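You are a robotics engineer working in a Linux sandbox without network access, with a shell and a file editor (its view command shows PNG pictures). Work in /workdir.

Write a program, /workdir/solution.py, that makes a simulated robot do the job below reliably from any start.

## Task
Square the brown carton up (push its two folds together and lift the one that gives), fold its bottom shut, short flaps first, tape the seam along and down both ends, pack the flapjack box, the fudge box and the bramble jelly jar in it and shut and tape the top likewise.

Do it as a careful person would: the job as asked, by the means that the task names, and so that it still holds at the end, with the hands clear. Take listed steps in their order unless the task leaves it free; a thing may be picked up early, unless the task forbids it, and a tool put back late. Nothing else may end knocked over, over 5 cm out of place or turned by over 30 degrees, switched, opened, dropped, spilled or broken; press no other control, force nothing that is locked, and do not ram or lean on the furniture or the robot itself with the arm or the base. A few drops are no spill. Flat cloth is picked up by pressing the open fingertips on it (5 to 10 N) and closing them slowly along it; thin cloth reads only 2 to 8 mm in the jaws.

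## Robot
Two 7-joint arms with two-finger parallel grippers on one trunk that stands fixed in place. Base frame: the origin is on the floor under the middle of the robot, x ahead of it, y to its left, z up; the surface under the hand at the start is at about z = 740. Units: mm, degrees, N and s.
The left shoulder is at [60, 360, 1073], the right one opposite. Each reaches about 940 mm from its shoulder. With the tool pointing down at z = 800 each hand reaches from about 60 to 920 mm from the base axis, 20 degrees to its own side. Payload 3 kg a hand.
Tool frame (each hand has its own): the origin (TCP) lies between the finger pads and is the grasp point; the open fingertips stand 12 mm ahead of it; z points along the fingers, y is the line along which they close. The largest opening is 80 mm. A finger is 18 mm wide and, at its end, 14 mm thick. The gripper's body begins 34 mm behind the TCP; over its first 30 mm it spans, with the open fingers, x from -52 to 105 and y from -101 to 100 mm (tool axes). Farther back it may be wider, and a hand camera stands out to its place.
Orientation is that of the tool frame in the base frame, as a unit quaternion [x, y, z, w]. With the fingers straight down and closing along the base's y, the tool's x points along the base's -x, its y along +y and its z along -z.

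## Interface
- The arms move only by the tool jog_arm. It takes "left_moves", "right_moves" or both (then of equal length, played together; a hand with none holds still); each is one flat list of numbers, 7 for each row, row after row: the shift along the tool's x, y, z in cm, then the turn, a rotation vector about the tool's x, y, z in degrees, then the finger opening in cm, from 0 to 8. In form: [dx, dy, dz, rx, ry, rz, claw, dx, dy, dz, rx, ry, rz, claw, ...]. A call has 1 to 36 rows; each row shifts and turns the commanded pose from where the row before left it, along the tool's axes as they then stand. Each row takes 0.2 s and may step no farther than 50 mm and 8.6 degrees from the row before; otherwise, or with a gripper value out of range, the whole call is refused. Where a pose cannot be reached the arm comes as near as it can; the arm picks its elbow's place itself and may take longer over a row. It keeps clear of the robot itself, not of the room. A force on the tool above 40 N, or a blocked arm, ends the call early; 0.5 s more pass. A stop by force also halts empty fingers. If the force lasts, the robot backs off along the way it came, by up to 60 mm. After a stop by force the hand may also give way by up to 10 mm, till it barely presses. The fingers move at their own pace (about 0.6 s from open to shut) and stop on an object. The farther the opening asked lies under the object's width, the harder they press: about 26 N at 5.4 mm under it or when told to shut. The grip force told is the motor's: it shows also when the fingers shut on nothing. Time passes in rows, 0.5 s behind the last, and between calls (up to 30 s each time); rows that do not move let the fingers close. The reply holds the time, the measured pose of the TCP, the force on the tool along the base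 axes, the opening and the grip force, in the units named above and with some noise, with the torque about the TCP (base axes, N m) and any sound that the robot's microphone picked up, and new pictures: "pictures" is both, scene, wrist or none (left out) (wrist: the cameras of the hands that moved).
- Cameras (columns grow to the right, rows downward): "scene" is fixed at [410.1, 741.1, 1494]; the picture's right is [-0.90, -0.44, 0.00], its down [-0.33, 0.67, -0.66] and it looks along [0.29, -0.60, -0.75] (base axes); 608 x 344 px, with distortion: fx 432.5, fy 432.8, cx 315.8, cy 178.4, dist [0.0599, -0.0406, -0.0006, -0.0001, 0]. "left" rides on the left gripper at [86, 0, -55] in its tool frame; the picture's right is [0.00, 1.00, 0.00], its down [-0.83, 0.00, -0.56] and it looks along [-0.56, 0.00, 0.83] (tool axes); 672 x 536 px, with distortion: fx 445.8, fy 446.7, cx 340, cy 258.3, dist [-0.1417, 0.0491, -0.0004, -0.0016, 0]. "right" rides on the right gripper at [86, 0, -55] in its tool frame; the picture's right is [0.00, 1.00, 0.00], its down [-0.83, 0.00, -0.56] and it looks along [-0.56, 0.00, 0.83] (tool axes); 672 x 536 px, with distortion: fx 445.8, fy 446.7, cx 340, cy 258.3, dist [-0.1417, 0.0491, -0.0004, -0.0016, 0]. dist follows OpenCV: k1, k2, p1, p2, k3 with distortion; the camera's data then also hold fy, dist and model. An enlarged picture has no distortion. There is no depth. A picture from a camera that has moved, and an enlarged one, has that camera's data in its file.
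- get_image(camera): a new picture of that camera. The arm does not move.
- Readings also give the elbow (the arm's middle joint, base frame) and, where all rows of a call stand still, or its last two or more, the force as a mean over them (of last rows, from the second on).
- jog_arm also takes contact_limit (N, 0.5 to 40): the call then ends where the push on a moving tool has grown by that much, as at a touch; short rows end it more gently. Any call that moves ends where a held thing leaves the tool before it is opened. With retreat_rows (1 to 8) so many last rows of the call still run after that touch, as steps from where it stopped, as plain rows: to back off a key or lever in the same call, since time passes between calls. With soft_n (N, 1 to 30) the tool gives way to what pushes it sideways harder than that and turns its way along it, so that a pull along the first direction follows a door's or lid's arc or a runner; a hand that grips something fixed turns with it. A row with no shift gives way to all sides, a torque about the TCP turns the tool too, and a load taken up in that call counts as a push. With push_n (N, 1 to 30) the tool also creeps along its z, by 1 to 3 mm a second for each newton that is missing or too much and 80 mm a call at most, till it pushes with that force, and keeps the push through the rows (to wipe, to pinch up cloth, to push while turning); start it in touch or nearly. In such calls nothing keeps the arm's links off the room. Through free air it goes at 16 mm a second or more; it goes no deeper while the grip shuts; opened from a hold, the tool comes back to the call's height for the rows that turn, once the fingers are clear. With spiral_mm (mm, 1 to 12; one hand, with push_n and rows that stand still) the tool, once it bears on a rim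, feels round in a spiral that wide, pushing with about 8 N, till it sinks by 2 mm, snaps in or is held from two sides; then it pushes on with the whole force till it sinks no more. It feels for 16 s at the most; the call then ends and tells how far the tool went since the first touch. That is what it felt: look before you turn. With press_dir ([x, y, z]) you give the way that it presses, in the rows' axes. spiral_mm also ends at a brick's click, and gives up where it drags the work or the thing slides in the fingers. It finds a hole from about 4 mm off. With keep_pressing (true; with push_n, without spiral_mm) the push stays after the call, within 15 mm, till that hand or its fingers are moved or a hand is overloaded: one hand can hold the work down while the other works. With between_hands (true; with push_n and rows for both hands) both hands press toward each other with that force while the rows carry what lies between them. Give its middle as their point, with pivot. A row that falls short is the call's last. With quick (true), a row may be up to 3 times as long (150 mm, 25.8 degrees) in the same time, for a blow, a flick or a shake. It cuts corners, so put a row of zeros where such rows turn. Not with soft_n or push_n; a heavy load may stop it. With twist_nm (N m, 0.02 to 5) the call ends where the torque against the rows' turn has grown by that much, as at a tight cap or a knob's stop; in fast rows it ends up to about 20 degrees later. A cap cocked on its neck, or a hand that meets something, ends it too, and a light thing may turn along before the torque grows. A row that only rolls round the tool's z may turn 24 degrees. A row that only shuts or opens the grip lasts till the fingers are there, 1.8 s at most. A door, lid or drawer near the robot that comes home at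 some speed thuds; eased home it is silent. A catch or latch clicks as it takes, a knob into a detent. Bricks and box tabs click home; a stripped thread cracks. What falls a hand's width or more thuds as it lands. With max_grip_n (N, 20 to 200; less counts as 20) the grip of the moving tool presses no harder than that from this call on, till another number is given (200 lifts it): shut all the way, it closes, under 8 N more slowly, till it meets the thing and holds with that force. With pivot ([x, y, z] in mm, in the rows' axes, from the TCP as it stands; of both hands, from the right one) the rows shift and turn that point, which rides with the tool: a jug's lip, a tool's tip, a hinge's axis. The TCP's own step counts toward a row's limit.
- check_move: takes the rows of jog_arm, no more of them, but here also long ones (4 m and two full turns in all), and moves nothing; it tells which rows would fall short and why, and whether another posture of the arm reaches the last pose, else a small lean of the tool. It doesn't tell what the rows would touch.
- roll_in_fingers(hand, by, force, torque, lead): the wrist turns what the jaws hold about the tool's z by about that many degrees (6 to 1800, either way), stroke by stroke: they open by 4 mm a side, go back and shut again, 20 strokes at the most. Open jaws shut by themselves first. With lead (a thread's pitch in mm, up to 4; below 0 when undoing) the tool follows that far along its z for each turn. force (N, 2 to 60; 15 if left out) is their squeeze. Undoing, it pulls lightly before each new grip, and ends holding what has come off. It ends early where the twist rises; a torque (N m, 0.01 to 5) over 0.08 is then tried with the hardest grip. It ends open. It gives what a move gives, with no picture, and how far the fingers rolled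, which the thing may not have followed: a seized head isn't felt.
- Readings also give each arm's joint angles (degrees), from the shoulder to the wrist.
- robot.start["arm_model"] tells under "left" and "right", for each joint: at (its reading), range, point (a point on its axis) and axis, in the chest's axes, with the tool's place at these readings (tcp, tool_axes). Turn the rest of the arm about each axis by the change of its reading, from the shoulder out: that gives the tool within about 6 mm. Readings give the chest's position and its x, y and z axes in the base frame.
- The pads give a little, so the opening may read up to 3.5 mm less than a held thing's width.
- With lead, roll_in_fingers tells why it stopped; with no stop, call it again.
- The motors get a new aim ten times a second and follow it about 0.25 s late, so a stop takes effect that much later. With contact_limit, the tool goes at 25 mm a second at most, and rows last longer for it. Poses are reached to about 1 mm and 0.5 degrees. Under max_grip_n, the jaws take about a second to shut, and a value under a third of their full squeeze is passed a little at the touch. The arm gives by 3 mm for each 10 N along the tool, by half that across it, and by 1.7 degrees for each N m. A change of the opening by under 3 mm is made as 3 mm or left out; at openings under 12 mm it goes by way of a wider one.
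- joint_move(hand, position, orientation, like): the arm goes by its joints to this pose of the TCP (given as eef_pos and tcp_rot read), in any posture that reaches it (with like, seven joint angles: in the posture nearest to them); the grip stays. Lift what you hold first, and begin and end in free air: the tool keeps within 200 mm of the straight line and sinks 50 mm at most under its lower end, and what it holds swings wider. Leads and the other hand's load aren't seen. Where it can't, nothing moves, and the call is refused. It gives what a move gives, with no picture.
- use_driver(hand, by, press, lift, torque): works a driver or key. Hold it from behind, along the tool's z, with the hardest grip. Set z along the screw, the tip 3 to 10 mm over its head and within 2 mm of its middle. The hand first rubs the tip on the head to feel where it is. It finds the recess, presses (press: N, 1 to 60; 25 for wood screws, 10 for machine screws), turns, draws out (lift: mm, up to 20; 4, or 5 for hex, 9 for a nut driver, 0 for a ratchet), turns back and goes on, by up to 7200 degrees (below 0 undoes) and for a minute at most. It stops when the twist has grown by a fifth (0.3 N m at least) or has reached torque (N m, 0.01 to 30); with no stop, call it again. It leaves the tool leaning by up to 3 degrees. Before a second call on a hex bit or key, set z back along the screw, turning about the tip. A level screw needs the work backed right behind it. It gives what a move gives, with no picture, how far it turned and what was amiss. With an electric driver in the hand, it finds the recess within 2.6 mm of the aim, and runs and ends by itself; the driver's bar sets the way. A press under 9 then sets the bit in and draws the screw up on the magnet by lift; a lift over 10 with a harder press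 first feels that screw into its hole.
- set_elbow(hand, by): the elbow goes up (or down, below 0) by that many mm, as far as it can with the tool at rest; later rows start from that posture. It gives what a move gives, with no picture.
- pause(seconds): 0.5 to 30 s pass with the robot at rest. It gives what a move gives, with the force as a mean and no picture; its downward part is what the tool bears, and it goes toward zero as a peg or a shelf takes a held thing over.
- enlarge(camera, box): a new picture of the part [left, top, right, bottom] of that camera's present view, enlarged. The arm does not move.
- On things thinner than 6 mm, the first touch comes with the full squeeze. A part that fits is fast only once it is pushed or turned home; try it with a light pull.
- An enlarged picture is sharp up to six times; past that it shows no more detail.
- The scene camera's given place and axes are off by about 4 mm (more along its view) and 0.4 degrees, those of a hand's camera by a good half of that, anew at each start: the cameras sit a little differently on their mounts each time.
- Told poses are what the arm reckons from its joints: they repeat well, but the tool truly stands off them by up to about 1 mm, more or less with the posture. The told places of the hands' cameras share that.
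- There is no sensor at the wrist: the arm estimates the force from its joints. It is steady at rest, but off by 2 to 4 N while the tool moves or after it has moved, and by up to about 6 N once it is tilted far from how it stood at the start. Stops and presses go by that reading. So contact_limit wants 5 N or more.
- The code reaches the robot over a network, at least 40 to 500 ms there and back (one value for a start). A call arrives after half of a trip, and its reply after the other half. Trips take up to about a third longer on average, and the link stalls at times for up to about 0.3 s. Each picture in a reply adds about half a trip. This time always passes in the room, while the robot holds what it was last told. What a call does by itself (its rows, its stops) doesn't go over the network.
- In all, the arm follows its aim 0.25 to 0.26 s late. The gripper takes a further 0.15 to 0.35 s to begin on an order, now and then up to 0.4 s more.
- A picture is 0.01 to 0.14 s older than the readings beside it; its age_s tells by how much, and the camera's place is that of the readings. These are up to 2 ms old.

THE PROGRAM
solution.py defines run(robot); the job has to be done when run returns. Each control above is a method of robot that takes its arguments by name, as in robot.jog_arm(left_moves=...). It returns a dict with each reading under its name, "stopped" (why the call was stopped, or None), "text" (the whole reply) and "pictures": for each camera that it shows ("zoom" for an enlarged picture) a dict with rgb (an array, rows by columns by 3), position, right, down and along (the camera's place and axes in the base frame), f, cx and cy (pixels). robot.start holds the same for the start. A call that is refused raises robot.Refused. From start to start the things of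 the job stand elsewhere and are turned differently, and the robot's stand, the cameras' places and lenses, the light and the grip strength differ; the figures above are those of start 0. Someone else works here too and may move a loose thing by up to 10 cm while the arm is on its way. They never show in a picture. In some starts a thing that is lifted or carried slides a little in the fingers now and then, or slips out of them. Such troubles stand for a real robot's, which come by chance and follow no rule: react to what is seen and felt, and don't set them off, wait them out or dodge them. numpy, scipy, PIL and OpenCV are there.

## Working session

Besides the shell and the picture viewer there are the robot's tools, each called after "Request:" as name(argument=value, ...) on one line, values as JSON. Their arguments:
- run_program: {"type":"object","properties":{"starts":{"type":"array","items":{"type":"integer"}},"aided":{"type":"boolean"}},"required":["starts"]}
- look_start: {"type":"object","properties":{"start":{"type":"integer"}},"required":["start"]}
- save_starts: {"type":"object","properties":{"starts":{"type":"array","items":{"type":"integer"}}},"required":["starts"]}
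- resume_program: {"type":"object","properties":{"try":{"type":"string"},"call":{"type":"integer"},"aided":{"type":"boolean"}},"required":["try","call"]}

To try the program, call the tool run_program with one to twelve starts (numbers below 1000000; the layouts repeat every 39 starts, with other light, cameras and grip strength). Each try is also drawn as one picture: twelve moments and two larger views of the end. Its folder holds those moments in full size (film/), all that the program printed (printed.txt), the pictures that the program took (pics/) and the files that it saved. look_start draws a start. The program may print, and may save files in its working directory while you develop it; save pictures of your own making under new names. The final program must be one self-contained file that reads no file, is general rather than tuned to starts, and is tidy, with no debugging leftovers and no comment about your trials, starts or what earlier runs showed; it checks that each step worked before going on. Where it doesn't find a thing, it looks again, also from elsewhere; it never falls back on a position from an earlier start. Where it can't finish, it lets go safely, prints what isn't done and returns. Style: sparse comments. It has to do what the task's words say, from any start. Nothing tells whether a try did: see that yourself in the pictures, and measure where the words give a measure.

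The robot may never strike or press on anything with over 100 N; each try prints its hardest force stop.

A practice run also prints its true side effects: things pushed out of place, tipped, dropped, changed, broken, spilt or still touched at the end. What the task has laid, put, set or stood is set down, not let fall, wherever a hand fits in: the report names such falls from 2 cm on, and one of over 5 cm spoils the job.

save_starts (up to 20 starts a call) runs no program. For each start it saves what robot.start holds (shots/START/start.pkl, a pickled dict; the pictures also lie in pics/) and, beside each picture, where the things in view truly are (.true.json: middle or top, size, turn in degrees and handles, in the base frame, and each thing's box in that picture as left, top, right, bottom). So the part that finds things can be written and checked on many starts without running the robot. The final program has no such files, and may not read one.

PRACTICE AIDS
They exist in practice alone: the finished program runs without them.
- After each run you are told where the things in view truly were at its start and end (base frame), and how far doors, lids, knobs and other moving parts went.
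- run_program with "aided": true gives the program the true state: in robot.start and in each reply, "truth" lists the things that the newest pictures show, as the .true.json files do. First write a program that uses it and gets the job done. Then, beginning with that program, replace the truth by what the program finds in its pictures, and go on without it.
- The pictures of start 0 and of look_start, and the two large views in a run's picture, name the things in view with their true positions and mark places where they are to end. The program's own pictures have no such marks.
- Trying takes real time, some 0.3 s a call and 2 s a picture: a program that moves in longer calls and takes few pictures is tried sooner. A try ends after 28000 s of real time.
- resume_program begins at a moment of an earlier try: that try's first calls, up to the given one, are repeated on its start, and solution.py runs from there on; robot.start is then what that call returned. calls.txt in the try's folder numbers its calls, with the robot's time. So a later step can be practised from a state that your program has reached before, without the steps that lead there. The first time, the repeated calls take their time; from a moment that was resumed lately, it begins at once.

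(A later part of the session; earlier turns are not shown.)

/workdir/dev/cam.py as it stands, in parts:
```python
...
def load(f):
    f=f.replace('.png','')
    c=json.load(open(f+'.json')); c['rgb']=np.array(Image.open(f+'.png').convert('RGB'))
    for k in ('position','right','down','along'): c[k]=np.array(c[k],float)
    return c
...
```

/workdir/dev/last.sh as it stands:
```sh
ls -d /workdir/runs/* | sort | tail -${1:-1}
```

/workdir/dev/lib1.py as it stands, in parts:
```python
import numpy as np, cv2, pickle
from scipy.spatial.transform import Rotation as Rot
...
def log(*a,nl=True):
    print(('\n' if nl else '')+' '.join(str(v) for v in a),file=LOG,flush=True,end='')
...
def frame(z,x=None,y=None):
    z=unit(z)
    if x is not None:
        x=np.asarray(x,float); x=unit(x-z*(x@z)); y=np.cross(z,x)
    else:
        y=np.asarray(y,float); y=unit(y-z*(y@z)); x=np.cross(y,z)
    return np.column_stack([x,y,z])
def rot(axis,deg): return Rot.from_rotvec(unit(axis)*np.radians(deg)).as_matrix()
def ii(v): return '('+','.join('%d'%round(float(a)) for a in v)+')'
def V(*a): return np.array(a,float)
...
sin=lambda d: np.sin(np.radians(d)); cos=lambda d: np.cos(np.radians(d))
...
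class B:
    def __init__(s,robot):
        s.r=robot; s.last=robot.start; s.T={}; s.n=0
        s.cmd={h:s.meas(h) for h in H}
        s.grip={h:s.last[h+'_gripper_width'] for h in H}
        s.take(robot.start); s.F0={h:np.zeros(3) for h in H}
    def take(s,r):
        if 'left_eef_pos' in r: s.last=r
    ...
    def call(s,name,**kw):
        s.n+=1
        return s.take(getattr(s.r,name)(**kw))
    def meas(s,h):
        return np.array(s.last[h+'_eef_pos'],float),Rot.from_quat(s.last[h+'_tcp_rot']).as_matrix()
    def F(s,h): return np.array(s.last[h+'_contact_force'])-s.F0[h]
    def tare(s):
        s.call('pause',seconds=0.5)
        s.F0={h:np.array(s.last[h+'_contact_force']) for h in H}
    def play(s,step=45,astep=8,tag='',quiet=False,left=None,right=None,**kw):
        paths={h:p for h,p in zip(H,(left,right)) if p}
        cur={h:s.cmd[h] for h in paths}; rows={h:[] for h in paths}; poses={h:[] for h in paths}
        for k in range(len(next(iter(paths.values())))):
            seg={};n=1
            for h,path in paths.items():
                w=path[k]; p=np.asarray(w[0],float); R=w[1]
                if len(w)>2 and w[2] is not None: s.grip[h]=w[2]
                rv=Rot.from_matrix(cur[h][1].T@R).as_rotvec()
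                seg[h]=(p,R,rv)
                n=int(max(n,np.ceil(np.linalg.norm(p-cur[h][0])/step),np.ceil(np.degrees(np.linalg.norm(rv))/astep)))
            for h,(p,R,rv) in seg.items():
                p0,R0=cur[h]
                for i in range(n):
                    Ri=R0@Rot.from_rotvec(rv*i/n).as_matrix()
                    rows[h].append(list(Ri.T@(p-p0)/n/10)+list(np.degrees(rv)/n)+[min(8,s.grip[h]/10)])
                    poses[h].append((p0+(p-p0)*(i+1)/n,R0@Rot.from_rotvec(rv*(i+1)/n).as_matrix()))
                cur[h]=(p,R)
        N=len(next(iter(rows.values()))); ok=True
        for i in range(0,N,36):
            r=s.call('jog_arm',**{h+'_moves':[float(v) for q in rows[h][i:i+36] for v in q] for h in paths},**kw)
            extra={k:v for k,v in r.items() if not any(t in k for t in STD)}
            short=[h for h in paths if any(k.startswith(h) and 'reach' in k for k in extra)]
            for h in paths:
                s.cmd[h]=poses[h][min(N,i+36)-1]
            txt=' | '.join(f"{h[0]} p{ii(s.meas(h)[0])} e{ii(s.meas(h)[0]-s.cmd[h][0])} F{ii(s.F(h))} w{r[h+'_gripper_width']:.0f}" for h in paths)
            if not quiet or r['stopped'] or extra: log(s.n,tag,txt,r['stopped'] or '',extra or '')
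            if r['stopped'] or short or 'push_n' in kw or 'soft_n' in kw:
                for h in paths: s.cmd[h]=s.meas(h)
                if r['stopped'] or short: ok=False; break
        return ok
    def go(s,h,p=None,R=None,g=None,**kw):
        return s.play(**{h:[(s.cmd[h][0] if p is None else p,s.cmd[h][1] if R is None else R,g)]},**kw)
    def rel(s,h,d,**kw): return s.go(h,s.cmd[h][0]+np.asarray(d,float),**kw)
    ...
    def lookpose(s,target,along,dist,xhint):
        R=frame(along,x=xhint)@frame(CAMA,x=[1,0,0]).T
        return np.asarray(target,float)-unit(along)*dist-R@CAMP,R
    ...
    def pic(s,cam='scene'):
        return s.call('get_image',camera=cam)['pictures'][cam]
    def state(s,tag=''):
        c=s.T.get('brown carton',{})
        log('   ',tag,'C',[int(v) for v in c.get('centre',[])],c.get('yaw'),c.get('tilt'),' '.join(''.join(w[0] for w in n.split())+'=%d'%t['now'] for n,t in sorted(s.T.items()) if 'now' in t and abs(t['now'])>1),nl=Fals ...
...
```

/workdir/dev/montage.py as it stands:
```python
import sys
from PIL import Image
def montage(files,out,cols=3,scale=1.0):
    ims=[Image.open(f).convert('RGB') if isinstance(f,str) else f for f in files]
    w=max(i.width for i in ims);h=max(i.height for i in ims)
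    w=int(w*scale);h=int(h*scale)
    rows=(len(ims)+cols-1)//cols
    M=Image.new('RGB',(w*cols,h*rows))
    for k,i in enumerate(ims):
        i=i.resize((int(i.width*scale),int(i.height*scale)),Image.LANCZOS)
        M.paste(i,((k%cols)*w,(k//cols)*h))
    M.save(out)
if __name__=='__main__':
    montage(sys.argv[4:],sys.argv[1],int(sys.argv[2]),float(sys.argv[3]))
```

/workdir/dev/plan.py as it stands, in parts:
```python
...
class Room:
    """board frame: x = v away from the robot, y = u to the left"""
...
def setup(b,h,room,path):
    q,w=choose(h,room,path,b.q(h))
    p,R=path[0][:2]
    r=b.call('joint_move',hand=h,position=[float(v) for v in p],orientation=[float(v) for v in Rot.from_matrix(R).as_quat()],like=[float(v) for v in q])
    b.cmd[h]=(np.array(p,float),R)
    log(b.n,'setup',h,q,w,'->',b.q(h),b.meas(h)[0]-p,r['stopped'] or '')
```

View /workdir/tmp/m.png

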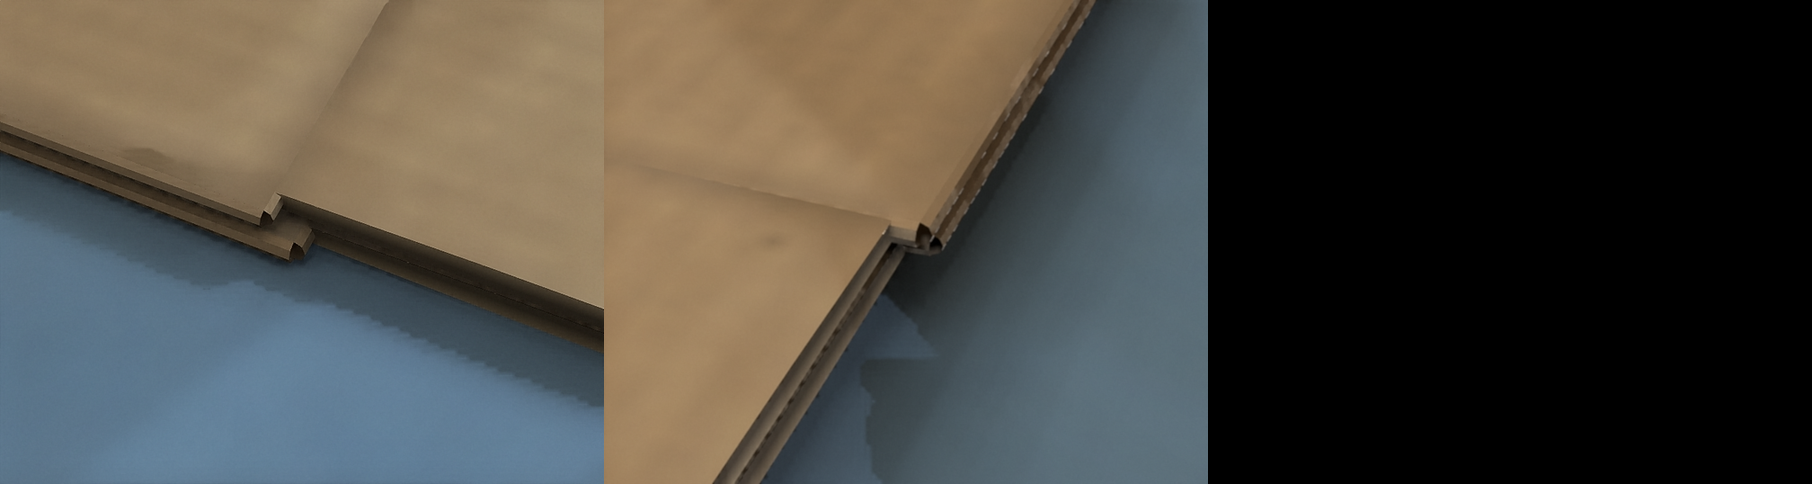

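```bash
cd /workdir; python3 - <<'E'
s=open('/workdir/dev/plan.py').read()
s=s.replace("    p,R=path[0][:2]\n    r=b.call","    p,R=path[0][:2]\n    assert w[0]>5 and w[1]>3,(h,w)\n    r=b.call")
open('/workdir/dev/plan.py','w').write(s)
E
cat > dev/e1.py <<'E'
def run(robot):
    b=B(robot); b.state(); t=b.T['packing board']; room=Room(t['centre'],t['yaw']+90)
    c=V(*b.T['brown carton']['centre']); x=c[0]; yl=c[1]+115; yh=c[1]-115
    tip=lambda R,p,sx: p-R@V(sx*9,0,12)
    RL=frame(-Z,x=Y); RR=frame(-Z,x=-Y)
    setup(b,'right',room,[(V(x,yh-180,920),RR),(V(x,yh-180,766),RR),(V(x,yh,920),RR)])
    setup(b,'left',room,[(V(x,yl+20,920),RL),(V(x,yl+20,770),RL)])
    for al,ar,zl,zr,who in ((0,0,754,754,'right'),(0,0,754,754,'left'),(5,5,754.5,761,'right'),(5,5,754.5,761,'left'),(8,-8,755.5,755,'right'),(8,-8,755.5,755,'left')):
        c=V(*b.T['brown carton']['centre']); x=c[0]; yl=c[1]+115; yh=c[1]-114
        RL=frame(V(0,-sin(al),-cos(al)),x=Y); RR=frame(V(0,sin(ar),-cos(ar)),x=-Y)
        pl=tip(RL,V(x,yl,zl),-1); pr=tip(RR,V(x,yh-160,zr),-1)
        log('variant',al,ar,zl,zr,who)
        b.play(left=[(pl+V(0,8,0),RL,60)],right=[(pr+V(0,-8,0),RR,60)],step=25,quiet=True)
        b.tare(); d=12
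        for dz in (0,4,8,16):
            b.play(left=[(pl+V(0,-d,dz*(who=='left')),RL,60)],right=[(pr+V(0,d,dz*(who=='right')),RR,60)],step=3); b.state()
        if b.T['left wall']['now']>3: break
        b.play(left=[(pl+V(0,-d,0),RL,60),(pl+V(0,10,0),RL,60)],right=[(pr+V(0,d,0),RR,60),(pr+V(0,-10,0),RR,60)],step=8,quiet=True)
    b.pic()
E
cat dev/lib1.py dev/plan.py dev/e1.py > solution.py
```

```text
(no output)
```

Request:
run_program(starts=[4], aided=true)

```text
start 4: the program ran to its end; ended at 14 s after 9 calls; force stops 0; side effects: treat box is still touched; treat box right is still touched; treat box back is still touched; treat box left is still touched; picture: runs/013_start4/film.png
truly, at the start (base frame, mm): brown carton middle [623.0, 123.0, 754.0], turned -90.0 degrees; flapjack box middle [581.0, 412.0, 772.0], turned 8.0 degrees; brown carton inside top [579.0, 123.0, 835.0], turned -90.0 degrees; fudge box middle [694.0, 354.0, 770.0], turned 87.0 degrees; bramble jelly jar middle [764.0, 394.0, 783.0], turned -103.0 degrees; brown carton back bottom flap middle [531.0, -37.0, 763.0], turned to 0.0 degrees (shut 90.0, open 0.0); brown carton back wall middle [623.0, -37.0, 763.0], turned to 178.0 degrees (shut 90.0, open 0.0); brown carton front bottom flap middle [532.0, 123.0, 754.0], turned to 0.0 degrees (shut 90.0, open 0.0); packing board middle [623.0, 23.0, 746.0], turned -90.0 degrees; brown carton left bottom flap middle [536.0, 158.0, 760.0], turned to 0.0 degrees (shut 90.0, open 0.0); brown carton left wall middle [624.0, 158.0, 760.0], turned to 2.0 degrees (shut 90.0, open 0.0); brown carton back top flap middle [714.0, -38.0, 763.0], turned to 0.0 degrees (shut 90.0, open 0.0); mandarin middle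 [389.0, 778.0, 878.0], turned 160.0 degrees; apple middle [398.0, 754.0, 827.0], turned -160.0 degrees; orange middle [331.0, 728.0, 832.0], turned -86.0 degrees; brown carton front top flap middle [715.0, 122.0, 754.0], turned to 0.0 degrees (shut 90.0, open 0.0)
truly, at the end (base frame, mm): brown carton middle [624.0, 123.0, 754.0], turned -90.0 degrees; flapjack box middle [581.0, 412.0, 772.0], turned 8.0 degrees; brown carton inside top [579.0, 123.0, 835.0], turned -90.0 degrees; fudge box middle [694.0, 354.0, 770.0], turned 87.0 degrees; bramble jelly jar middle [764.0, 394.0, 783.0], turned -103.0 degrees; brown carton left wall middle [624.0, 159.0, 768.0], turned to 7.4 degrees (shut 90.0, open 0.0); brown carton right wall middle [623.0, -71.0, 764.0], turned to 7.4 degrees (shut 90.0, open 0.0); blue tape gun middle [625.0, -280.0, 781.0], turned 5.0 degrees; brown carton left bottom flap middle [536.0, 159.0, 768.0], turned to 0.0 degrees (shut 90.0, open 0.0); brown carton back wall middle [623.0, -35.0, 778.0], turned to 172.6 degrees (shut 90.0, open 0.0); brown carton left top flap middle [711.0, 159.0, 768.0], turned to 0.0 degrees (shut 90.0, open 0.0); brown carton right top flap middle [711.0, -72.0, 764.0], turned to -0.0 degrees (shut 90.0, open 0.0); brown carton right bottom flap middle [536.0, -71.0, 764.0], turned to -0.0 degrees (shut 90.0, open 0.0); brown carton back top flap middle [715.0, -36.0, 778.0], turned to 0.0 degrees (shut 90.0, open 0.0); brown carton front bottom flap middle [532.0, 124.0, 754.0], turned to 0.0 degrees (shut 90.0, open 0.0); brown carton front top flap middle [715.0, 123.0, 754.0], turned to 0.0 degrees (shut 90.0, open 0.0)
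truly, parts that move: brown carton back bottom flap turns from 90 (shut) to 0 (open) degrees: 0 at the start, 0 to 0 on the way, 0 at the end; brown carton back wall turns from 90 (shut) to 0 (open) degrees: 178 at the start, 172.6 to 178 on the way, 172.6 at the end; brown carton front bottom flap turns from 90 (shut) to 0 (open) degrees: 0 at the start, 0 to 0 on the way, 0 at the end; brown carton left bottom flap turns from 90 (shut) to 0 (open) degrees: 0 at the start, 0 to 0 on the way, 0 at the end; brown carton left wall turns from 90 (shut) to 0 (open) degrees: 2 at the start, 2 to 7.4 on the way, 7.4 at the end; brown carton back top flap turns from 90 (shut) to 0 (open) degrees: 0 at the start, 0 to 0 on the way, 0 at the end; brown carton front top flap turns from 90 (shut) to 0 (open) degrees: 0 at the start, 0 to 0 on the way, 0 at the end; brown carton left top flap turns from 90 (shut) to 0 (open) degrees: 0 at the start, 0 to 0 on the way, 0 at the end
```

```bash
cd /workdir; D=$(sh dev/last.sh); tail -n +4 $D/log.txt | cut -c1-200
```

```text
variant 0 0 754 754 right
5  l p(623,247,766) e(0,12,0) F(-1,25,2) w60 | r p(624,-160,766) e(1,-12,0) F(-3,-23,2) w60       C [624, 124, 754] -90.0 0 bw=178 lw=2
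6  l p(624,247,766) e(0,12,0) F(-2,25,3) w60 | r p(624,-160,769) e(1,-12,-1) F(-1,-26,0) w60       C [624, 124, 754] -90.0 0 bw=177 lw=2
7  l p(624,246,766) e(1,12,0) F(-1,24,2) w60 | r p(624,-160,773) e(1,-12,-1) F(-1,-23,-1) w60       C [624, 124, 754] -90.0 0 bw=175 lw=4
8  l p(624,246,766) e(1,11,0) F(-1,24,2) w60 | r p(624,-159,781) e(1,-11,-1) F(-1,-23,0) w60       C [624, 123, 754] -90.0 0 bw=172 lw=7
```

```bash
cd /workdir
python3 - <<'E'
s=open('/workdir/dev/lib1.py').read()
s=s.replace("""    def __init__(s,robot):""","""    def __init__(s,robot,res=None):""")
s=s.replace("""s.F0={h:np.zeros(3) for h in H}
    def take""","""s.F0={h:np.zeros(3) for h in H}; s.m={}; s.saved=-1
        os.makedirs('st',exist_ok=True)
        if res:
            T=s.T
            s.n,s.cmd,s.grip,s.F0,s.T,s.m=pickle.load(open(f'/workdir/runs/{res[0]}/st/{res[1]}.pkl','rb')); s.T.update(T)
    def save(s):
        pickle.dump((s.n,s.cmd,s.grip,s.F0,s.T,s.m),open(f'st/{s.n}.pkl','wb'))
    def take""")
s=s.replace("        s.n+=1\n","        s.save(); s.n+=1\n")
s=s.replace("import numpy as np, cv2, pickle","import numpy as np, cv2, pickle, os")
s=s.replace("""        paths={h:p for h,p in zip(H,(left,right)) if p}
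""","""        paths={h:p for h,p in zip(H,(left,right)) if p}; grip=dict(s.grip)
""").replace("w[2] is not None: s.grip[h]=w[2]","w[2] is not None: grip[h]=w[2]").replace("[min(8,s.grip[h]/10)]","[min(8,grip[h]/10)]")
s=s.replace("""                s.cmd[h]=poses[h][min(N,i+36)-1]
""","""                s.cmd[h]=poses[h][min(N,i+36)-1]; s.grip[h]=rows[h][min(N,i+36)-1][6]*10
""")
open('/workdir/dev/lib1.py','w').write(s)
E
cat > dev/e1.py <<'E'
def run(robot):
    b=B(robot); b.state(); t=b.T['packing board']; room=Room(t['centre'],t['yaw']+90); b.m['board']=t
    c=V(*b.T['brown carton']['centre']); x=c[0]; yl=c[1]+115; yh=c[1]-115
    tip=lambda R,p,sx: p-R@V(sx*9,0,12)
    RL=frame(-Z,x=Y); RR=frame(-Z,x=-Y)
    setup(b,'right',room,[(V(x,yh-180,920),RR),(V(x,yh-180,766),RR),(V(x,yh,920),RR)])
    setup(b,'left',room,[(V(x,yl+20,920),RL),(V(x,yl+20,770),RL)])
    pl=tip(RL,V(x,yl,754),-1); pr=tip(RR,V(x,yh-159,754),-1)
    b.play(left=[(pl+V(0,8,0),RL,60)],right=[(pr+V(0,-8,0),RR,60)],step=25,quiet=True)
    b.tare()
    arc=lambda a,d: pr+V(0,160*(1-cos(a))+d,160*(sin(a)-sin(2)))
    for a,d in ((2,10),(8,10),(15,6),(30,3),(45,2),(50,2)):
        b.play(left=[(pl+V(0,-d,0),RL,60)],right=[(arc(a,d),RR,60)],step=6); b.state(a)
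    b.play(left=[(pl+V(0,20,0),RL,60)],right=[(arc(50,-30),RR,60)],step=6); b.state('rel')
    b.call('pause',seconds=3); b.state()
    b.play(left=[(pl+V(0,40,200),RL,60)],right=[(arc(50,-30),RR,60)],step=20); b.state('rel')
    b.pic()
    for a in (40,50,60,70,80,90,100,110):
        b.go('right',arc(a,0),step=6); b.state(a)
    b.rel('right',V(0,-60,0),step=10); b.state()
    b.pic(); b.save()
E
cat dev/lib1.py dev/plan.py dev/e1.py > solution.py
```

```text
(no output)
```

Request:
run_program(starts=[4], aided=true)

```text
start 4: the program ran to its end; ended at 40 s after 24 calls; force stops 0; side effects: none; picture: runs/014_start4/film.png
truly, at the start (base frame, mm): brown carton middle [623.0, 123.0, 754.0], turned -90.0 degrees; flapjack box middle [581.0, 412.0, 772.0], turned 8.0 degrees; brown carton inside top [579.0, 123.0, 835.0], turned -90.0 degrees; fudge box middle [694.0, 354.0, 770.0], turned 87.0 degrees; bramble jelly jar middle [764.0, 394.0, 783.0], turned -103.0 degrees; brown carton back bottom flap middle [531.0, -37.0, 763.0], turned to 0.0 degrees (shut 90.0, open 0.0); brown carton back wall middle [623.0, -37.0, 763.0], turned to 178.0 degrees (shut 90.0, open 0.0); brown carton front bottom flap middle [532.0, 123.0, 754.0], turned to 0.0 degrees (shut 90.0, open 0.0); packing board middle [623.0, 23.0, 746.0], turned -90.0 degrees; brown carton left bottom flap middle [536.0, 158.0, 760.0], turned to 0.0 degrees (shut 90.0, open 0.0); brown carton left wall middle [624.0, 158.0, 760.0], turned to 2.0 degrees (shut 90.0, open 0.0); brown carton back top flap middle [714.0, -38.0, 763.0], turned to 0.0 degrees (shut 90.0, open 0.0); mandarin middle [389.0, 778.0, 878.0], turned 160.0 degrees; apple middle [398.0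, 754.0, 827.0], turned -160.0 degrees; orange middle [331.0, 728.0, 832.0], turned -86.0 degrees; brown carton front top flap middle [715.0, 122.0, 754.0], turned to 0.0 degrees (shut 90.0, open 0.0)
truly, at the end (base frame, mm): brown carton middle [622.0, 135.0, 754.0], turned -90.0 degrees; flapjack box middle [581.0, 412.0, 772.0], turned 8.0 degrees; brown carton inside top [578.0, 135.0, 835.0], turned -90.0 degrees; fudge box middle [694.0, 354.0, 770.0], turned 87.0 degrees; bramble jelly jar middle [764.0, 394.0, 783.0], turned -103.0 degrees; brown carton back wall middle [622.0, -22.0, 787.0], turned to 169.5 degrees (shut 90.0, open 0.0); brown carton back top flap middle [714.0, -22.0, 787.0], turned to 0.0 degrees (shut 90.0, open 0.0); brown carton back bottom flap middle [531.0, -22.0, 787.0], turned to 0.0 degrees (shut 90.0, open 0.0); packing board middle [623.0, 23.0, 746.0], turned -90.0 degrees; brown carton left wall middle [622.0, 172.0, 772.0], turned to 10.5 degrees (shut 90.0, open 0.0); brown carton front top flap middle [714.0, 135.0, 754.0], turned to 0.0 degrees (shut 90.0, open 0.0); brown carton front bottom flap middle [531.0, 135.0, 754.0], turned to 0.0 degrees (shut 90.0, open 0.0); brown carton left top flap middle [710.0, 172.0, 772.0], turned to 0.0 degrees (shut 90.0, open 0.0); brown carton left bottom flap middle [535.0, 172.0, 772.0], turned to 0.0 degrees (shut 90.0, open 0.0); blue tape gun middle [625.0, -280.0, 781.0], turned 5.0 degrees; carton leaflet middle [932.0, 227.0, 873.0], turned -91.0 degrees
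truly, parts that move: brown carton back bottom flap turns from 90 (shut) to 0 (open) degrees: 0 at the start, 0 to 0 on the way, 0 at the end; brown carton back wall turns from 90 (shut) to 0 (open) degrees: 178 at the start, 128.1 to 178 on the way, 169.5 at the end; brown carton front bottom flap turns from 90 (shut) to 0 (open) degrees: 0 at the start, 0 to 0 on the way, 0 at the end; brown carton left bottom flap turns from 90 (shut) to 0 (open) degrees: 0 at the start, 0 to 0 on the way, 0 at the end; brown carton left wall turns from 90 (shut) to 0 (open) degrees: 2 at the start, 2 to 51.9 on the way, 10.5 at the end; brown carton back top flap turns from 90 (shut) to 0 (open) degrees: 0 at the start, 0 to 0 on the way, 0 at the end; brown carton front top flap turns from 90 (shut) to 0 (open) degrees: 0 at the start, 0 to 0 on the way, 0 at the end; brown carton left top flap turns from 90 (shut) to 0 (open) degrees: 0 at the start, 0 to 0 on the way, 0 at the end
```

```bash
cd /workdir; D=$(sh dev/last.sh); tail -n +4 $D/log.txt | cut -c1-200
```

```text
5  l p(624,247,766) e(1,10,0) F(-1,20,1) w60 | r p(625,-160,766) e(2,-10,0) F(-4,-22,4) w60      2 C [624, 124, 754] -90.0 0 bw=178 lw=2
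6  l p(624,247,766) e(1,10,0) F(-1,21,1) w60 | r p(624,-158,782) e(1,-10,-1) F(-1,-23,0) w60      8 C [624, 124, 754] -90.0 0 bw=172 lw=7
7  l p(623,248,766) e(0,7,0) F(0,13,-2) w60 | r p(624,-154,802) e(1,-6,0) F(-3,-14,0) w60      15 C [624, 124, 754] -90.0 0 bw=164 lw=15
8  l p(623,248,766) e(0,4,0) F(-1,8,0) w60 | r p(624,-138,841) e(1,-2,1) F(0,-9,2) w60      30 C [623, 123, 754] -90.0 0 bw=147 lw=32
9  l p(623,247,766) e(0,2,0) F(-1,5,-1) w60 | r p(623,-112,874) e(0,-1,1) F(-3,-6,1) w60      45 C [624, 122, 754] -90.0 0 bw=132 lw=47
10  l p(624,248,766) e(1,3,0) F(-1,7,1) w60 | r p(624,-103,883) e(1,-2,0) F(0,-9,0) w60      50 C [624, 122, 754] -90.0 0 bw=128 lw=51
11  l p(623,267,766) e(0,0,0) F(0,-1,-1) w60 | r p(623,-132,882) e(0,1,-1) F(-1,-1,1) w60      rel C [622, 135, 754] -90.0 0 bw=169 lw=10     C [622, 135, 754] -90.0 0 bw=169 lw=10
13  l p(622,287,966) e(0,0,0) F(0,0,-1) w60 | r p(623,-132,882) e(0,1,-1) F(-1,0,0) w60      rel C [622, 135, 754] -90.0 0 bw=169 lw=10
15  r p(623,-121,864) e(0,1,0) F(-2,0,2) w60      40 C [622, 135, 754] -90.0 0 bw=169 lw=10
16  r p(623,-102,883) e(0,0,0) F(-2,-1,-2) w60      50 C [622, 135, 754] -90.0 0 bw=169 lw=10
17  r p(623,-79,899) e(0,1,0) F(-1,-4,0) w60      60 C [622, 135, 754] -90.0 0 bw=169 lw=10
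18  r p(623,-54,911) e(0,1,0) F(0,-3,2) w60      70 C [622, 135, 754] -90.0 0 bw=169 lw=10
19  r p(623,-27,917) e(0,1,-1) F(-1,-1,0) w60      80 C [622, 135, 754] -90.0 0 bw=169 lw=10
20  r p(623,1,920) e(0,1,-1) F(-2,-1,0) w60      90 C [622, 135, 754] -90.0 0 bw=169 lw=10
21  r p(623,29,918) e(0,2,0) F(-2,-1,1) w60      100 C [622, 135, 754] -90.0 0 bw=169 lw=10
22  r p(624,56,910) e(0,1,0) F(-2,-2,0) w60      110 C [622, 135, 754] -90.0 0 bw=169 lw=10
23  r p(623,-4,911) e(0,2,0) F(-2,-1,0) w60       C [622, 135, 754] -90.0 0 bw=169 lw=10
```

```bash
cd /workdir
cat > dev/e1.py <<'E'
def run(robot):
    b=B(robot); b.state(); t=b.T['packing board']; room=Room(t['centre'],t['yaw']+90); b.m['board']=t
    c=V(*b.T['brown carton']['centre']); x=c[0]; yl=c[1]+115; yh=c[1]-115
    tip=lambda R,p,sx: p-R@V(sx*9,0,12)
    RL=frame(-Z,x=Y); RR=frame(-Z,x=-Y)
    setup(b,'right',room,[(V(x,yh-180,920),RR),(V(x,yh-180,766),RR),(V(x,yh,920),RR)])
    setup(b,'left',room,[(V(x,yl+20,920),RL),(V(x,yl+20,770),RL)])
    pl=tip(RL,V(x,yl,754),-1); pr=tip(RR,V(x,yh-159,754),-1)
    b.play(left=[(pl+V(0,8,0),RL,60)],right=[(pr+V(0,-8,0),RR,60)],step=25,quiet=True)
    b.tare()
    arc=lambda a,d: pr+V(0,160*(1-cos(a))+d-3.5*sin(a),160*(sin(a)-sin(2)))
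    def stop(a,d):
        al=np.interp(a,[35,86],[0,35]); R=frame(V(0,-sin(al),-cos(al)),x=Y); z=754+18*sin(al)
        y=yl+(3.5*sin(a) if al<1 else min(3.5,3.5/sin(a)-(z-755.5)/np.tan(np.radians(a))))
        return tip(R,V(x,y-d,z),-1),R,60
    for a,d in ((2,10),(8,10),(15,6),(30,3),(45,2),(60,2),(75,2),(86,2),(75,1),(60,1),(45,0),(35,0),(25,0)):
        b.play(left=[stop(a,d)],right=[(arc(a,d),RR,60)],step=6); b.state(a)
    b.play(left=[(pl+V(0,20,0),RL,60)],right=[(arc(25,-30),RR,60)],step=6); b.state('rel')
    b.rel('left',V(0,60,200)); b.pic()
    c=V(*b.T['brown carton']['centre'])
    R=frame(V(sin(55),0,-cos(55)),x=-Z); p=tip(R,V(c[0]-130+8,c[1]-10,755.5),1)
    setup(b,'left',room,[(p+V(-60,0,150),R),(p+V(-60,0,15),R),(p,R)])
    b.play(left=[(p+V(-60,0,15),R,60),(p+V(0,0,6),R)],step=20); b.tare()
    b.go('left',p+V(0,0,-4),step=3); b.state(); b.pic()
    a0=int(b.T['left wall']['now'])
    Bp=V(c[0],c[1]-115,755.5)
    def push(a,r=150,d=0):
        return tip(RR,Bp+V(0,-r*cos(a)-3.5*sin(a)+d,r*sin(a)-3.5*cos(a)),-1)
    b.go('right',push(a0,d=-30)+V(0,0,-10))
    for a in (45,60,75,90,105,120,135,120,105,90,75):
        b.go('right',push(a),step=6); b.state(a)
    b.pic(); b.save()
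E
cat dev/lib1.py dev/plan.py dev/e1.py > solution.py
```

```text
(no output)
```

Request:
run_program(starts=[4], aided=true)

```text
start 4: the program ran to its end; ended at 68 s after 38 calls; force stops 0; side effects: treat box right is still touched; treat box front bottom is still touched; picture: runs/015_start4/film.png
truly, at the start (base frame, mm): brown carton middle [623.0, 123.0, 754.0], turned -90.0 degrees; flapjack box middle [581.0, 412.0, 772.0], turned 8.0 degrees; brown carton inside top [579.0, 123.0, 835.0], turned -90.0 degrees; fudge box middle [694.0, 354.0, 770.0], turned 87.0 degrees; bramble jelly jar middle [764.0, 394.0, 783.0], turned -103.0 degrees; brown carton back bottom flap middle [531.0, -37.0, 763.0], turned to 0.0 degrees (shut 90.0, open 0.0); brown carton back wall middle [623.0, -37.0, 763.0], turned to 178.0 degrees (shut 90.0, open 0.0); brown carton front bottom flap middle [532.0, 123.0, 754.0], turned to 0.0 degrees (shut 90.0, open 0.0); packing board middle [623.0, 23.0, 746.0], turned -90.0 degrees; brown carton left bottom flap middle [536.0, 158.0, 760.0], turned to 0.0 degrees (shut 90.0, open 0.0); brown carton left wall middle [624.0, 158.0, 760.0], turned to 2.0 degrees (shut 90.0, open 0.0); brown carton back top flap middle [714.0, -38.0, 763.0], turned to 0.0 degrees (shut 90.0, open 0.0); mandarin middle [389.0, 778.0, 878.0], turned 160.0 degrees; apple middle [398.0, 754.0, 827.0], turned -160.0 degrees; orange middle [331.0, 728.0, 832.0], turned -86.0 degrees; brown carton front top flap middle [715.0, 122.0, 754.0], turned to 0.0 degrees (shut 90.0, open 0.0)
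truly, at the end (base frame, mm): brown carton middle [625.0, 120.0, 754.0], turned -91.0 degrees; flapjack box middle [581.0, 412.0, 772.0], turned 8.0 degrees; fudge box middle [694.0, 354.0, 770.0], turned 87.0 degrees; bramble jelly jar middle [764.0, 394.0, 783.0], turned -103.0 degrees; brown carton front bottom flap middle [534.0, 122.0, 754.0], turned to -0.1 degrees (shut 90.0, open 0.0); brown carton right wall middle [623.0, -14.0, 833.0], turned to 77.5 degrees (shut 90.0, open 0.0); brown carton right top flap middle [710.0, -15.0, 833.0], turned to -0.0 degrees (shut 90.0, open 0.0); brown carton right bottom flap middle [535.0, -13.0, 833.0], turned to -0.0 degrees (shut 90.0, open 0.0); brown carton back wall middle [624.0, 86.0, 914.0], turned to 102.5 degrees (shut 90.0, open 0.0); brown carton left bottom flap middle [539.0, 221.0, 834.0], turned to 0.0 degrees (shut 90.0, open 0.0); brown carton back bottom flap middle [533.0, 87.0, 914.0], turned to 0.0 degrees (shut 90.0, open 0.0); brown carton back top flap middle [716.0, 84.0, 914.0], turned to 0.0 degrees (shut 90.0, open 0.0); packing board middle [623.0, 23.0, 746.0], turned -90.0 degrees; brown carton left wall middle [627.0, 220.0, 834.0], turned to 77.5 degrees (shut 90.0, open 0.0); brown carton front top flap middle [716.0, 119.0, 754.0], turned to 0.1 degrees (shut 90.0, open 0.0); brown carton left top flap middle [714.0, 218.0, 834.0], turned to 0.0 degrees (shut 90.0, open 0.0)
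truly, parts that move: brown carton back bottom flap turns from 90 (shut) to 0 (open) degrees: 0 at the start, 0 to 0 on the way, 0 at the end; brown carton back wall turns from 90 (shut) to 0 (open) degrees: 178 at the start, 45 to 178 on the way, 102.5 at the end; brown carton front bottom flap turns from 90 (shut) to 0 (open) degrees: 0 at the start, -0.1 to 0.4 on the way, -0.1 at the end; brown carton left bottom flap turns from 90 (shut) to 0 (open) degrees: 0 at the start, 0 to 0 on the way, 0 at the end; brown carton left wall turns from 90 (shut) to 0 (open) degrees: 2 at the start, 2 to 135 on the way, 77.5 at the end; brown carton back top flap turns from 90 (shut) to 0 (open) degrees: 0 at the start, 0 to 0 on the way, 0 at the end; brown carton front top flap turns from 90 (shut) to 0 (open) degrees: 0 at the start, 0 to 0.1 on the way, 0.1 at the end; brown carton left top flap turns from 90 (shut) to 0 (open) degrees: 0 at the start, 0 to 0 on the way, 0 at the end
```

```bash
cd /workdir; D=$(sh dev/last.sh); tail -n +8 $D/log.txt | cut -c1-200; python3 dev/montage.py tmp/m.png 3 1 $(ls $D/pics/*scene.png | tail -3)
```

```text
9  l p(623,250,766) e(0,1,-1) F(0,3,-2) w60 | r p(623,-115,874) e(0,-1,0) F(-2,-3,-1) w60      45 C [624, 125, 755] -90.0 0 bw=134 lw=45
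10  l p(623,251,768) e(0,1,0) F(0,2,-2) w60 | r p(623,-82,900) e(0,-1,1) F(-2,-6,2) w60      60 C [624, 123, 756] -90.0 1 bw=117 lw=62
11  l p(623,251,769) e(0,0,0) F(0,1,-2) w60 | r p(623,-42,914) e(0,0,0) F(-1,-2,0) w60      75 C [623, 122, 759] -90.0 2 bw=101 lw=78
12  l p(623,253,770) e(0,0,1) F(1,1,0) w60 | r p(623,-12,920) e(0,1,0) F(-2,-3,1) w60      86 C [623, 121, 755] -90.0 0 bw=92 lw=87
13  l p(623,253,770) e(0,1,1) F(0,1,-1) w60 | r p(623,-43,915) e(0,0,0) F(-1,0,1) w60      75 C [623, 122, 755] -90.0 1 bw=104 lw=75
14  l p(623,252,769) e(0,1,1) F(1,2,-1) w60 | r p(623,-82,899) e(0,0,0) F(-1,1,0) w60      60 C [623, 123, 755] -90.0 0 bw=119 lw=60
15  l p(624,252,768) e(0,0,1) F(0,0,-1) w60 | r p(623,-116,873) e(0,0,-1) F(-2,2,1) w60      45 C [623, 125, 754] -90.0 0 bw=135 lw=44
16  l p(623,249,767) e(0,0,1) F(0,2,-2) w60 | r p(622,-133,852) e(0,0,0) F(-2,-1,0) w60      35 C [623, 124, 754] -90.0 0 bw=145 lw=35
17  l p(623,248,766) e(0,0,0) F(0,0,0) w60 | r p(622,-146,828) e(-1,0,0) F(-2,-1,0) w60      25 C [623, 124, 754] -90.0 0 bw=153 lw=26
18  l p(622,266,766) e(0,-1,0) F(0,-1,-1) w60 | r p(623,-176,828) e(0,0,-1) F(-2,2,-1) w60      rel C [623, 124, 754] -90.0 0 bw=153 lw=26
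19  l p(622,327,966) e(0,0,0) F(0,0,-1) w60  
21 setup left [ -45.3  -27.4   84.8  149.9 -124.4   13.7 -189.7] [34.6 19.3 27. ] -> [ -45.5  -28.    85.1  149.7 -124.5   13.2 -189.2] [ 0.1 -0.5  0.1] 
22  l p(497,113,776) e(0,-1,0) F(2,1,0) w60  
24  l p(497,114,769) e(1,0,4) F(-1,-1,10) w60       C [623, 124, 754] -90.0 0 bw=153 lw=26
26  r p(623,-166,819) e(0,0,-1) F(-1,-2,1) w60  
27  r p(624,-112,872) e(1,-3,1) F(2,-5,4) w60      45 C [621, 134, 754] -89.0 0 bw=139 lw=40
28  r p(624,-81,898) e(1,-3,2) F(0,-6,5) w60      60 C [621, 136, 754] -89.0 0 bw=125 lw=54
29  r p(624,-44,917) e(1,-2,5) F(-3,-8,12) w60      75 C [621, 137, 754] -88.0 0 bw=110 lw=69
30  r p(623,-4,927) e(0,0,9) F(-3,-5,14) w60      90 C [621, 137, 754] -88.0 0 bw=95 lw=84
31  r p(622,39,926) e(-1,3,12) F(-7,-1,19) w60      105 C [621, 137, 754] -88.0 0 bw=80 lw=99
32  r p(621,79,914) e(-2,7,15) F(-6,8,22) w60      120 C [621, 137, 754] -88.0 0 bw=65 lw=114
33  r p(623,106,883) e(0,3,7) F(-1,1,11) w60      135 C [625, 120, 754] -91.0 0 bw=45 lw=135
34  r p(623,72,899) e(0,0,0) F(1,0,0) w60      120 C [625, 120, 754] -91.0 0 bw=58 lw=121
35  r p(623,36,913) e(0,0,0) F(1,1,0) w60      105 C [625, 120, 754] -91.0 0 bw=73 lw=106
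36  r p(623,-4,917) e(0,0,0) F(0,-1,-1) w60      90 C [625, 120, 754] -91.0 0 bw=88 lw=91
37  r p(623,-43,911) e(0,0,0) F(0,-2,1) w60      75 C [625, 120, 754] -91.0 0 bw=102 lw=77
```

```bash
cd /workdir
cat > dev/e1.py <<'E'
def run(robot):
    b=B(robot,('015_start4',38))
    tip=lambda R,p,sx: p-R@V(sx*9,0,12); RR=frame(-Z,x=-Y)
    c=V(*b.T['brown carton']['centre']); Bp=V(c[0],c[1]-115,755.5)
    def push(a,r=150,d=0):
        return tip(RR,Bp+V(0,-r*cos(a)-3.5*sin(a)+d,r*sin(a)-3.5*cos(a)),-1)
    def sweep(a0,a1):
        b.play(right=[(push(a,140),RR) for a in np.linspace(a0,a1,int(abs(a1-a0)/5)+1)],step=15,quiet=True)
        log(a1,b.T['left wall']['now'],ii(b.F('right')))
    sweep(75,35)
    for t in (5,20): b.call('pause',seconds=t); log('wait',t,b.T['left wall']['now'])
    sweep(35,135); sweep(135,35)
    sweep(35,135); b.call('pause',seconds=30); sweep(135,35)
    for t in (5,20): b.call('pause',seconds=t); log('wait',t,b.T['left wall']['now'])
    sweep(35,148); sweep(148,35)
    b.pic(); b.save()
E
cat dev/lib1.py dev/plan.py dev/e1.py > solution.py
```

```text
(no output)
```

Request:
resume_program(try="015_start4", call=38, aided=true)

```text
start 4: the program ran to its end; ended at 183 s after 13 calls; force stops 1, the hardest at 43 N; side effects: treat box front bottom is still touched; picture: runs/016_start4/film.png
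truly, at the start (base frame, mm): brown carton middle [623.0, 123.0, 754.0], turned -90.0 degrees; flapjack box middle [581.0, 412.0, 772.0], turned 8.0 degrees; brown carton inside top [579.0, 123.0, 835.0], turned -90.0 degrees; fudge box middle [694.0, 354.0, 770.0], turned 87.0 degrees; bramble jelly jar middle [764.0, 394.0, 783.0], turned -103.0 degrees; brown carton back bottom flap middle [531.0, -37.0, 763.0], turned to 0.0 degrees (shut 90.0, open 0.0); brown carton back wall middle [623.0, -37.0, 763.0], turned to 178.0 degrees (shut 90.0, open 0.0); brown carton front bottom flap middle [532.0, 123.0, 754.0], turned to 0.0 degrees (shut 90.0, open 0.0); packing board middle [623.0, 23.0, 746.0], turned -90.0 degrees; brown carton left bottom flap middle [536.0, 158.0, 760.0], turned to 0.0 degrees (shut 90.0, open 0.0); brown carton left wall middle [624.0, 158.0, 760.0], turned to 2.0 degrees (shut 90.0, open 0.0); brown carton back top flap middle [714.0, -38.0, 763.0], turned to 0.0 degrees (shut 90.0, open 0.0); mandarin middle [389.0, 778.0, 878.0], turned 160.0 degrees; apple middle [398.0, 754.0, 827.0], turned -160.0 degrees; orange middle [331.0, 728.0, 832.0], turned -86.0 degrees; brown carton front top flap middle [715.0, 122.0, 754.0], turned to 0.0 degrees (shut 90.0, open 0.0)
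truly, at the end (base frame, mm): brown carton middle [629.0, 139.0, 754.0], turned -89.0 degrees; flapjack box middle [581.0, 412.0, 772.0], turned 8.0 degrees; fudge box middle [694.0, 354.0, 770.0], turned 87.0 degrees; bramble jelly jar middle [764.0, 394.0, 783.0], turned -103.0 degrees; brown carton front bottom flap middle [538.0, 137.0, 754.0], turned to -0.0 degrees (shut 90.0, open 0.0); brown carton right bottom flap middle [544.0, 25.0, 835.0], turned to -0.0 degrees (shut 90.0, open 0.0); brown carton right wall middle [631.0, 27.0, 836.0], turned to 93.2 degrees (shut 90.0, open 0.0); brown carton back bottom flap middle [537.0, 147.0, 917.0], turned to 0.0 degrees (shut 90.0, open 0.0); packing board middle [623.0, 23.0, 746.0], turned -90.0 degrees; brown carton left bottom flap middle [539.0, 259.0, 835.0], turned to -0.0 degrees (shut 90.0, open 0.0); blue tape gun middle [625.0, -280.0, 781.0], turned 5.0 degrees; brown carton right top flap middle [718.0, 28.0, 835.0], turned to -0.0 degrees (shut 90.0, open 0.0); brown carton back wall middle [629.0, 148.0, 917.0], turned to 86.8 degrees (shut 90.0, open 0.0); brown carton left wall middle [627.0, 260.0, 835.0], turned to 93.2 degrees (shut 90.0, open 0.0); brown carton front top flap middle [720.0, 141.0, 754.0], turned to 0.1 degrees (shut 90.0, open 0.0); brown carton back top flap middle [720.0, 150.0, 917.0], turned to 0.0 degrees (shut 90.0, open 0.0)
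truly, parts that move: brown carton back bottom flap turns from 90 (shut) to 0 (open) degrees: 0 at the start, 0 to 0 on the way, 0 at the end; brown carton back wall turns from 90 (shut) to 0 (open) degrees: 178 at the start, 45 to 178 on the way, 86.8 at the end; brown carton front bottom flap turns from 90 (shut) to 0 (open) degrees: 0 at the start, -0.1 to 0.4 on the way, -0 at the end; brown carton left bottom flap turns from 90 (shut) to 0 (open) degrees: 0 at the start, 0 to 0 on the way, -0 at the end; brown carton left wall turns from 90 (shut) to 0 (open) degrees: 2 at the start, 2 to 135 on the way, 93.2 at the end; brown carton back top flap turns from 90 (shut) to 0 (open) degrees: 0 at the start, 0 to 0 on the way, 0 at the end; brown carton front top flap turns from 90 (shut) to 0 (open) degrees: 0 at the start, 0 to 0.1 on the way, 0.1 at the end; brown carton left top flap turns from 90 (shut) to 0 (open) degrees: 0 at the start, 0 to 0 on the way, -0 at the end
```

```bash
cd /workdir; D=$(sh dev/last.sh); cat $D/log.txt | cut -c1-200; tail -3 $D/calls.txt
```

```text
35 74.0 (-2,0,1)
wait 5 74.0
wait 20 74.0
135 135.0 (1,-2,3)
35 79.9 (-2,2,1)
135 135.0 (1,-2,1)
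35 93.1 (-2,0,3)
wait 5 93.1
wait 20 93.1
49  r p(630,107,866) e(5,-6,22) F(-1,-2,4) w60 stopped in row 23 (right hand): the force on the tool passed its limit at 43 N (the readings are from after the stop); the commanded pose is now the meas
148 135.0 (-1,-2,4)
35 93.2 (0,0,3)
49 177.2 s jog_arm
50 182.5 s jog_arm
51 182.6 s get_image
```

```bash
cd /workdir
cat >> dev/lib1.py <<'E'
def gunstate(b,tag=''):
    t=[v for k,v in b.T.items() if 'tape gun' in k][0]; p,R=b.meas('right')
    log('   gun',tag,ii(t['centre']),t['yaw'],t['tilt'],'in tool',ii(R.T@(V(*t['centre'])-p)),ii(R.T@(V(*t['handles'][0])-p)),'grip',b.last['right_grasp_force'],b.last['right_gripper_width'],'T',b.last['right_wrist_torque'],nl=False)
TG=np.diag([-1.,1,-1]); GRIP=V(-183.5,33.5,3)
def gunpose(roller,s,lean):
    """s: direction of travel; lean: handle toward s"""
    x=-(Z*cos(lean)+s*sin(lean)); y=-s*cos(lean)+Z*sin(lean); G=np.column_stack([x,y,np.cross(x,y)])
    return roller+G@GRIP,G@TG
E
cat > dev/e1.py <<'E'
def run(robot):
    b=B(robot); t=b.T['packing board']; room=Room(t['centre'],t['yaw']+90); b.m['board']=t
    g=b.T['blue tape gun']; G=rot(Z,g['yaw']); ro=V(*g['centre'])+G@V(141.5,-50.5,0)
    p=ro+G@GRIP; R=G@TG
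    c=V(*b.T['brown carton']['centre']); s=-X; r0=V(c[0]+100,c[1]-110,765+12)
    up=[(p+V(0,0,120),R),(p,R),(p+V(0,60,120),R),(p+V(0,200,250),R),gunpose(r0+V(0,0,60),s,0),gunpose(r0,s,0),gunpose(r0+s*200,s,30)]
    setup(b,'right',room,up)
    b.go('right',p+V(0,0,30),g=45); b.go('right',p,step=10); b.tare()
    b.go('right',g=0); b.call('pause',seconds=.5); gunstate(b)
    b.rel('right',V(0,0,20),step=5); gunstate(b)
    b.play(right=up[2:3],step=20); gunstate(b)
    b.play(right=up[3:5],step=25,astep=6); gunstate(b)
    lp=b.lookpose(r0+V(-50,0,30),V(0,-.85,-.5),330,Z)
    setup(b,'left',room,[lp]); b.pic('left'); b.tare()
    b.go('right',*gunpose(r0+V(0,0,15),s,0),step=15)
    b.go('right',*gunpose(r0+V(0,0,-15),s,0),contact_limit=6); gunstate(b); b.state()
    b.pic('left'); b.save()
    b.rel('right',V(0,0,-2))
    for k in range(3):
        b.rel('right',s*25,step=5); gunstate(b); b.state()
    b.pic('left'); b.save()
E
cat dev/lib1.py dev/plan.py dev/e1.py > solution.py
```

```text
(no output)
```

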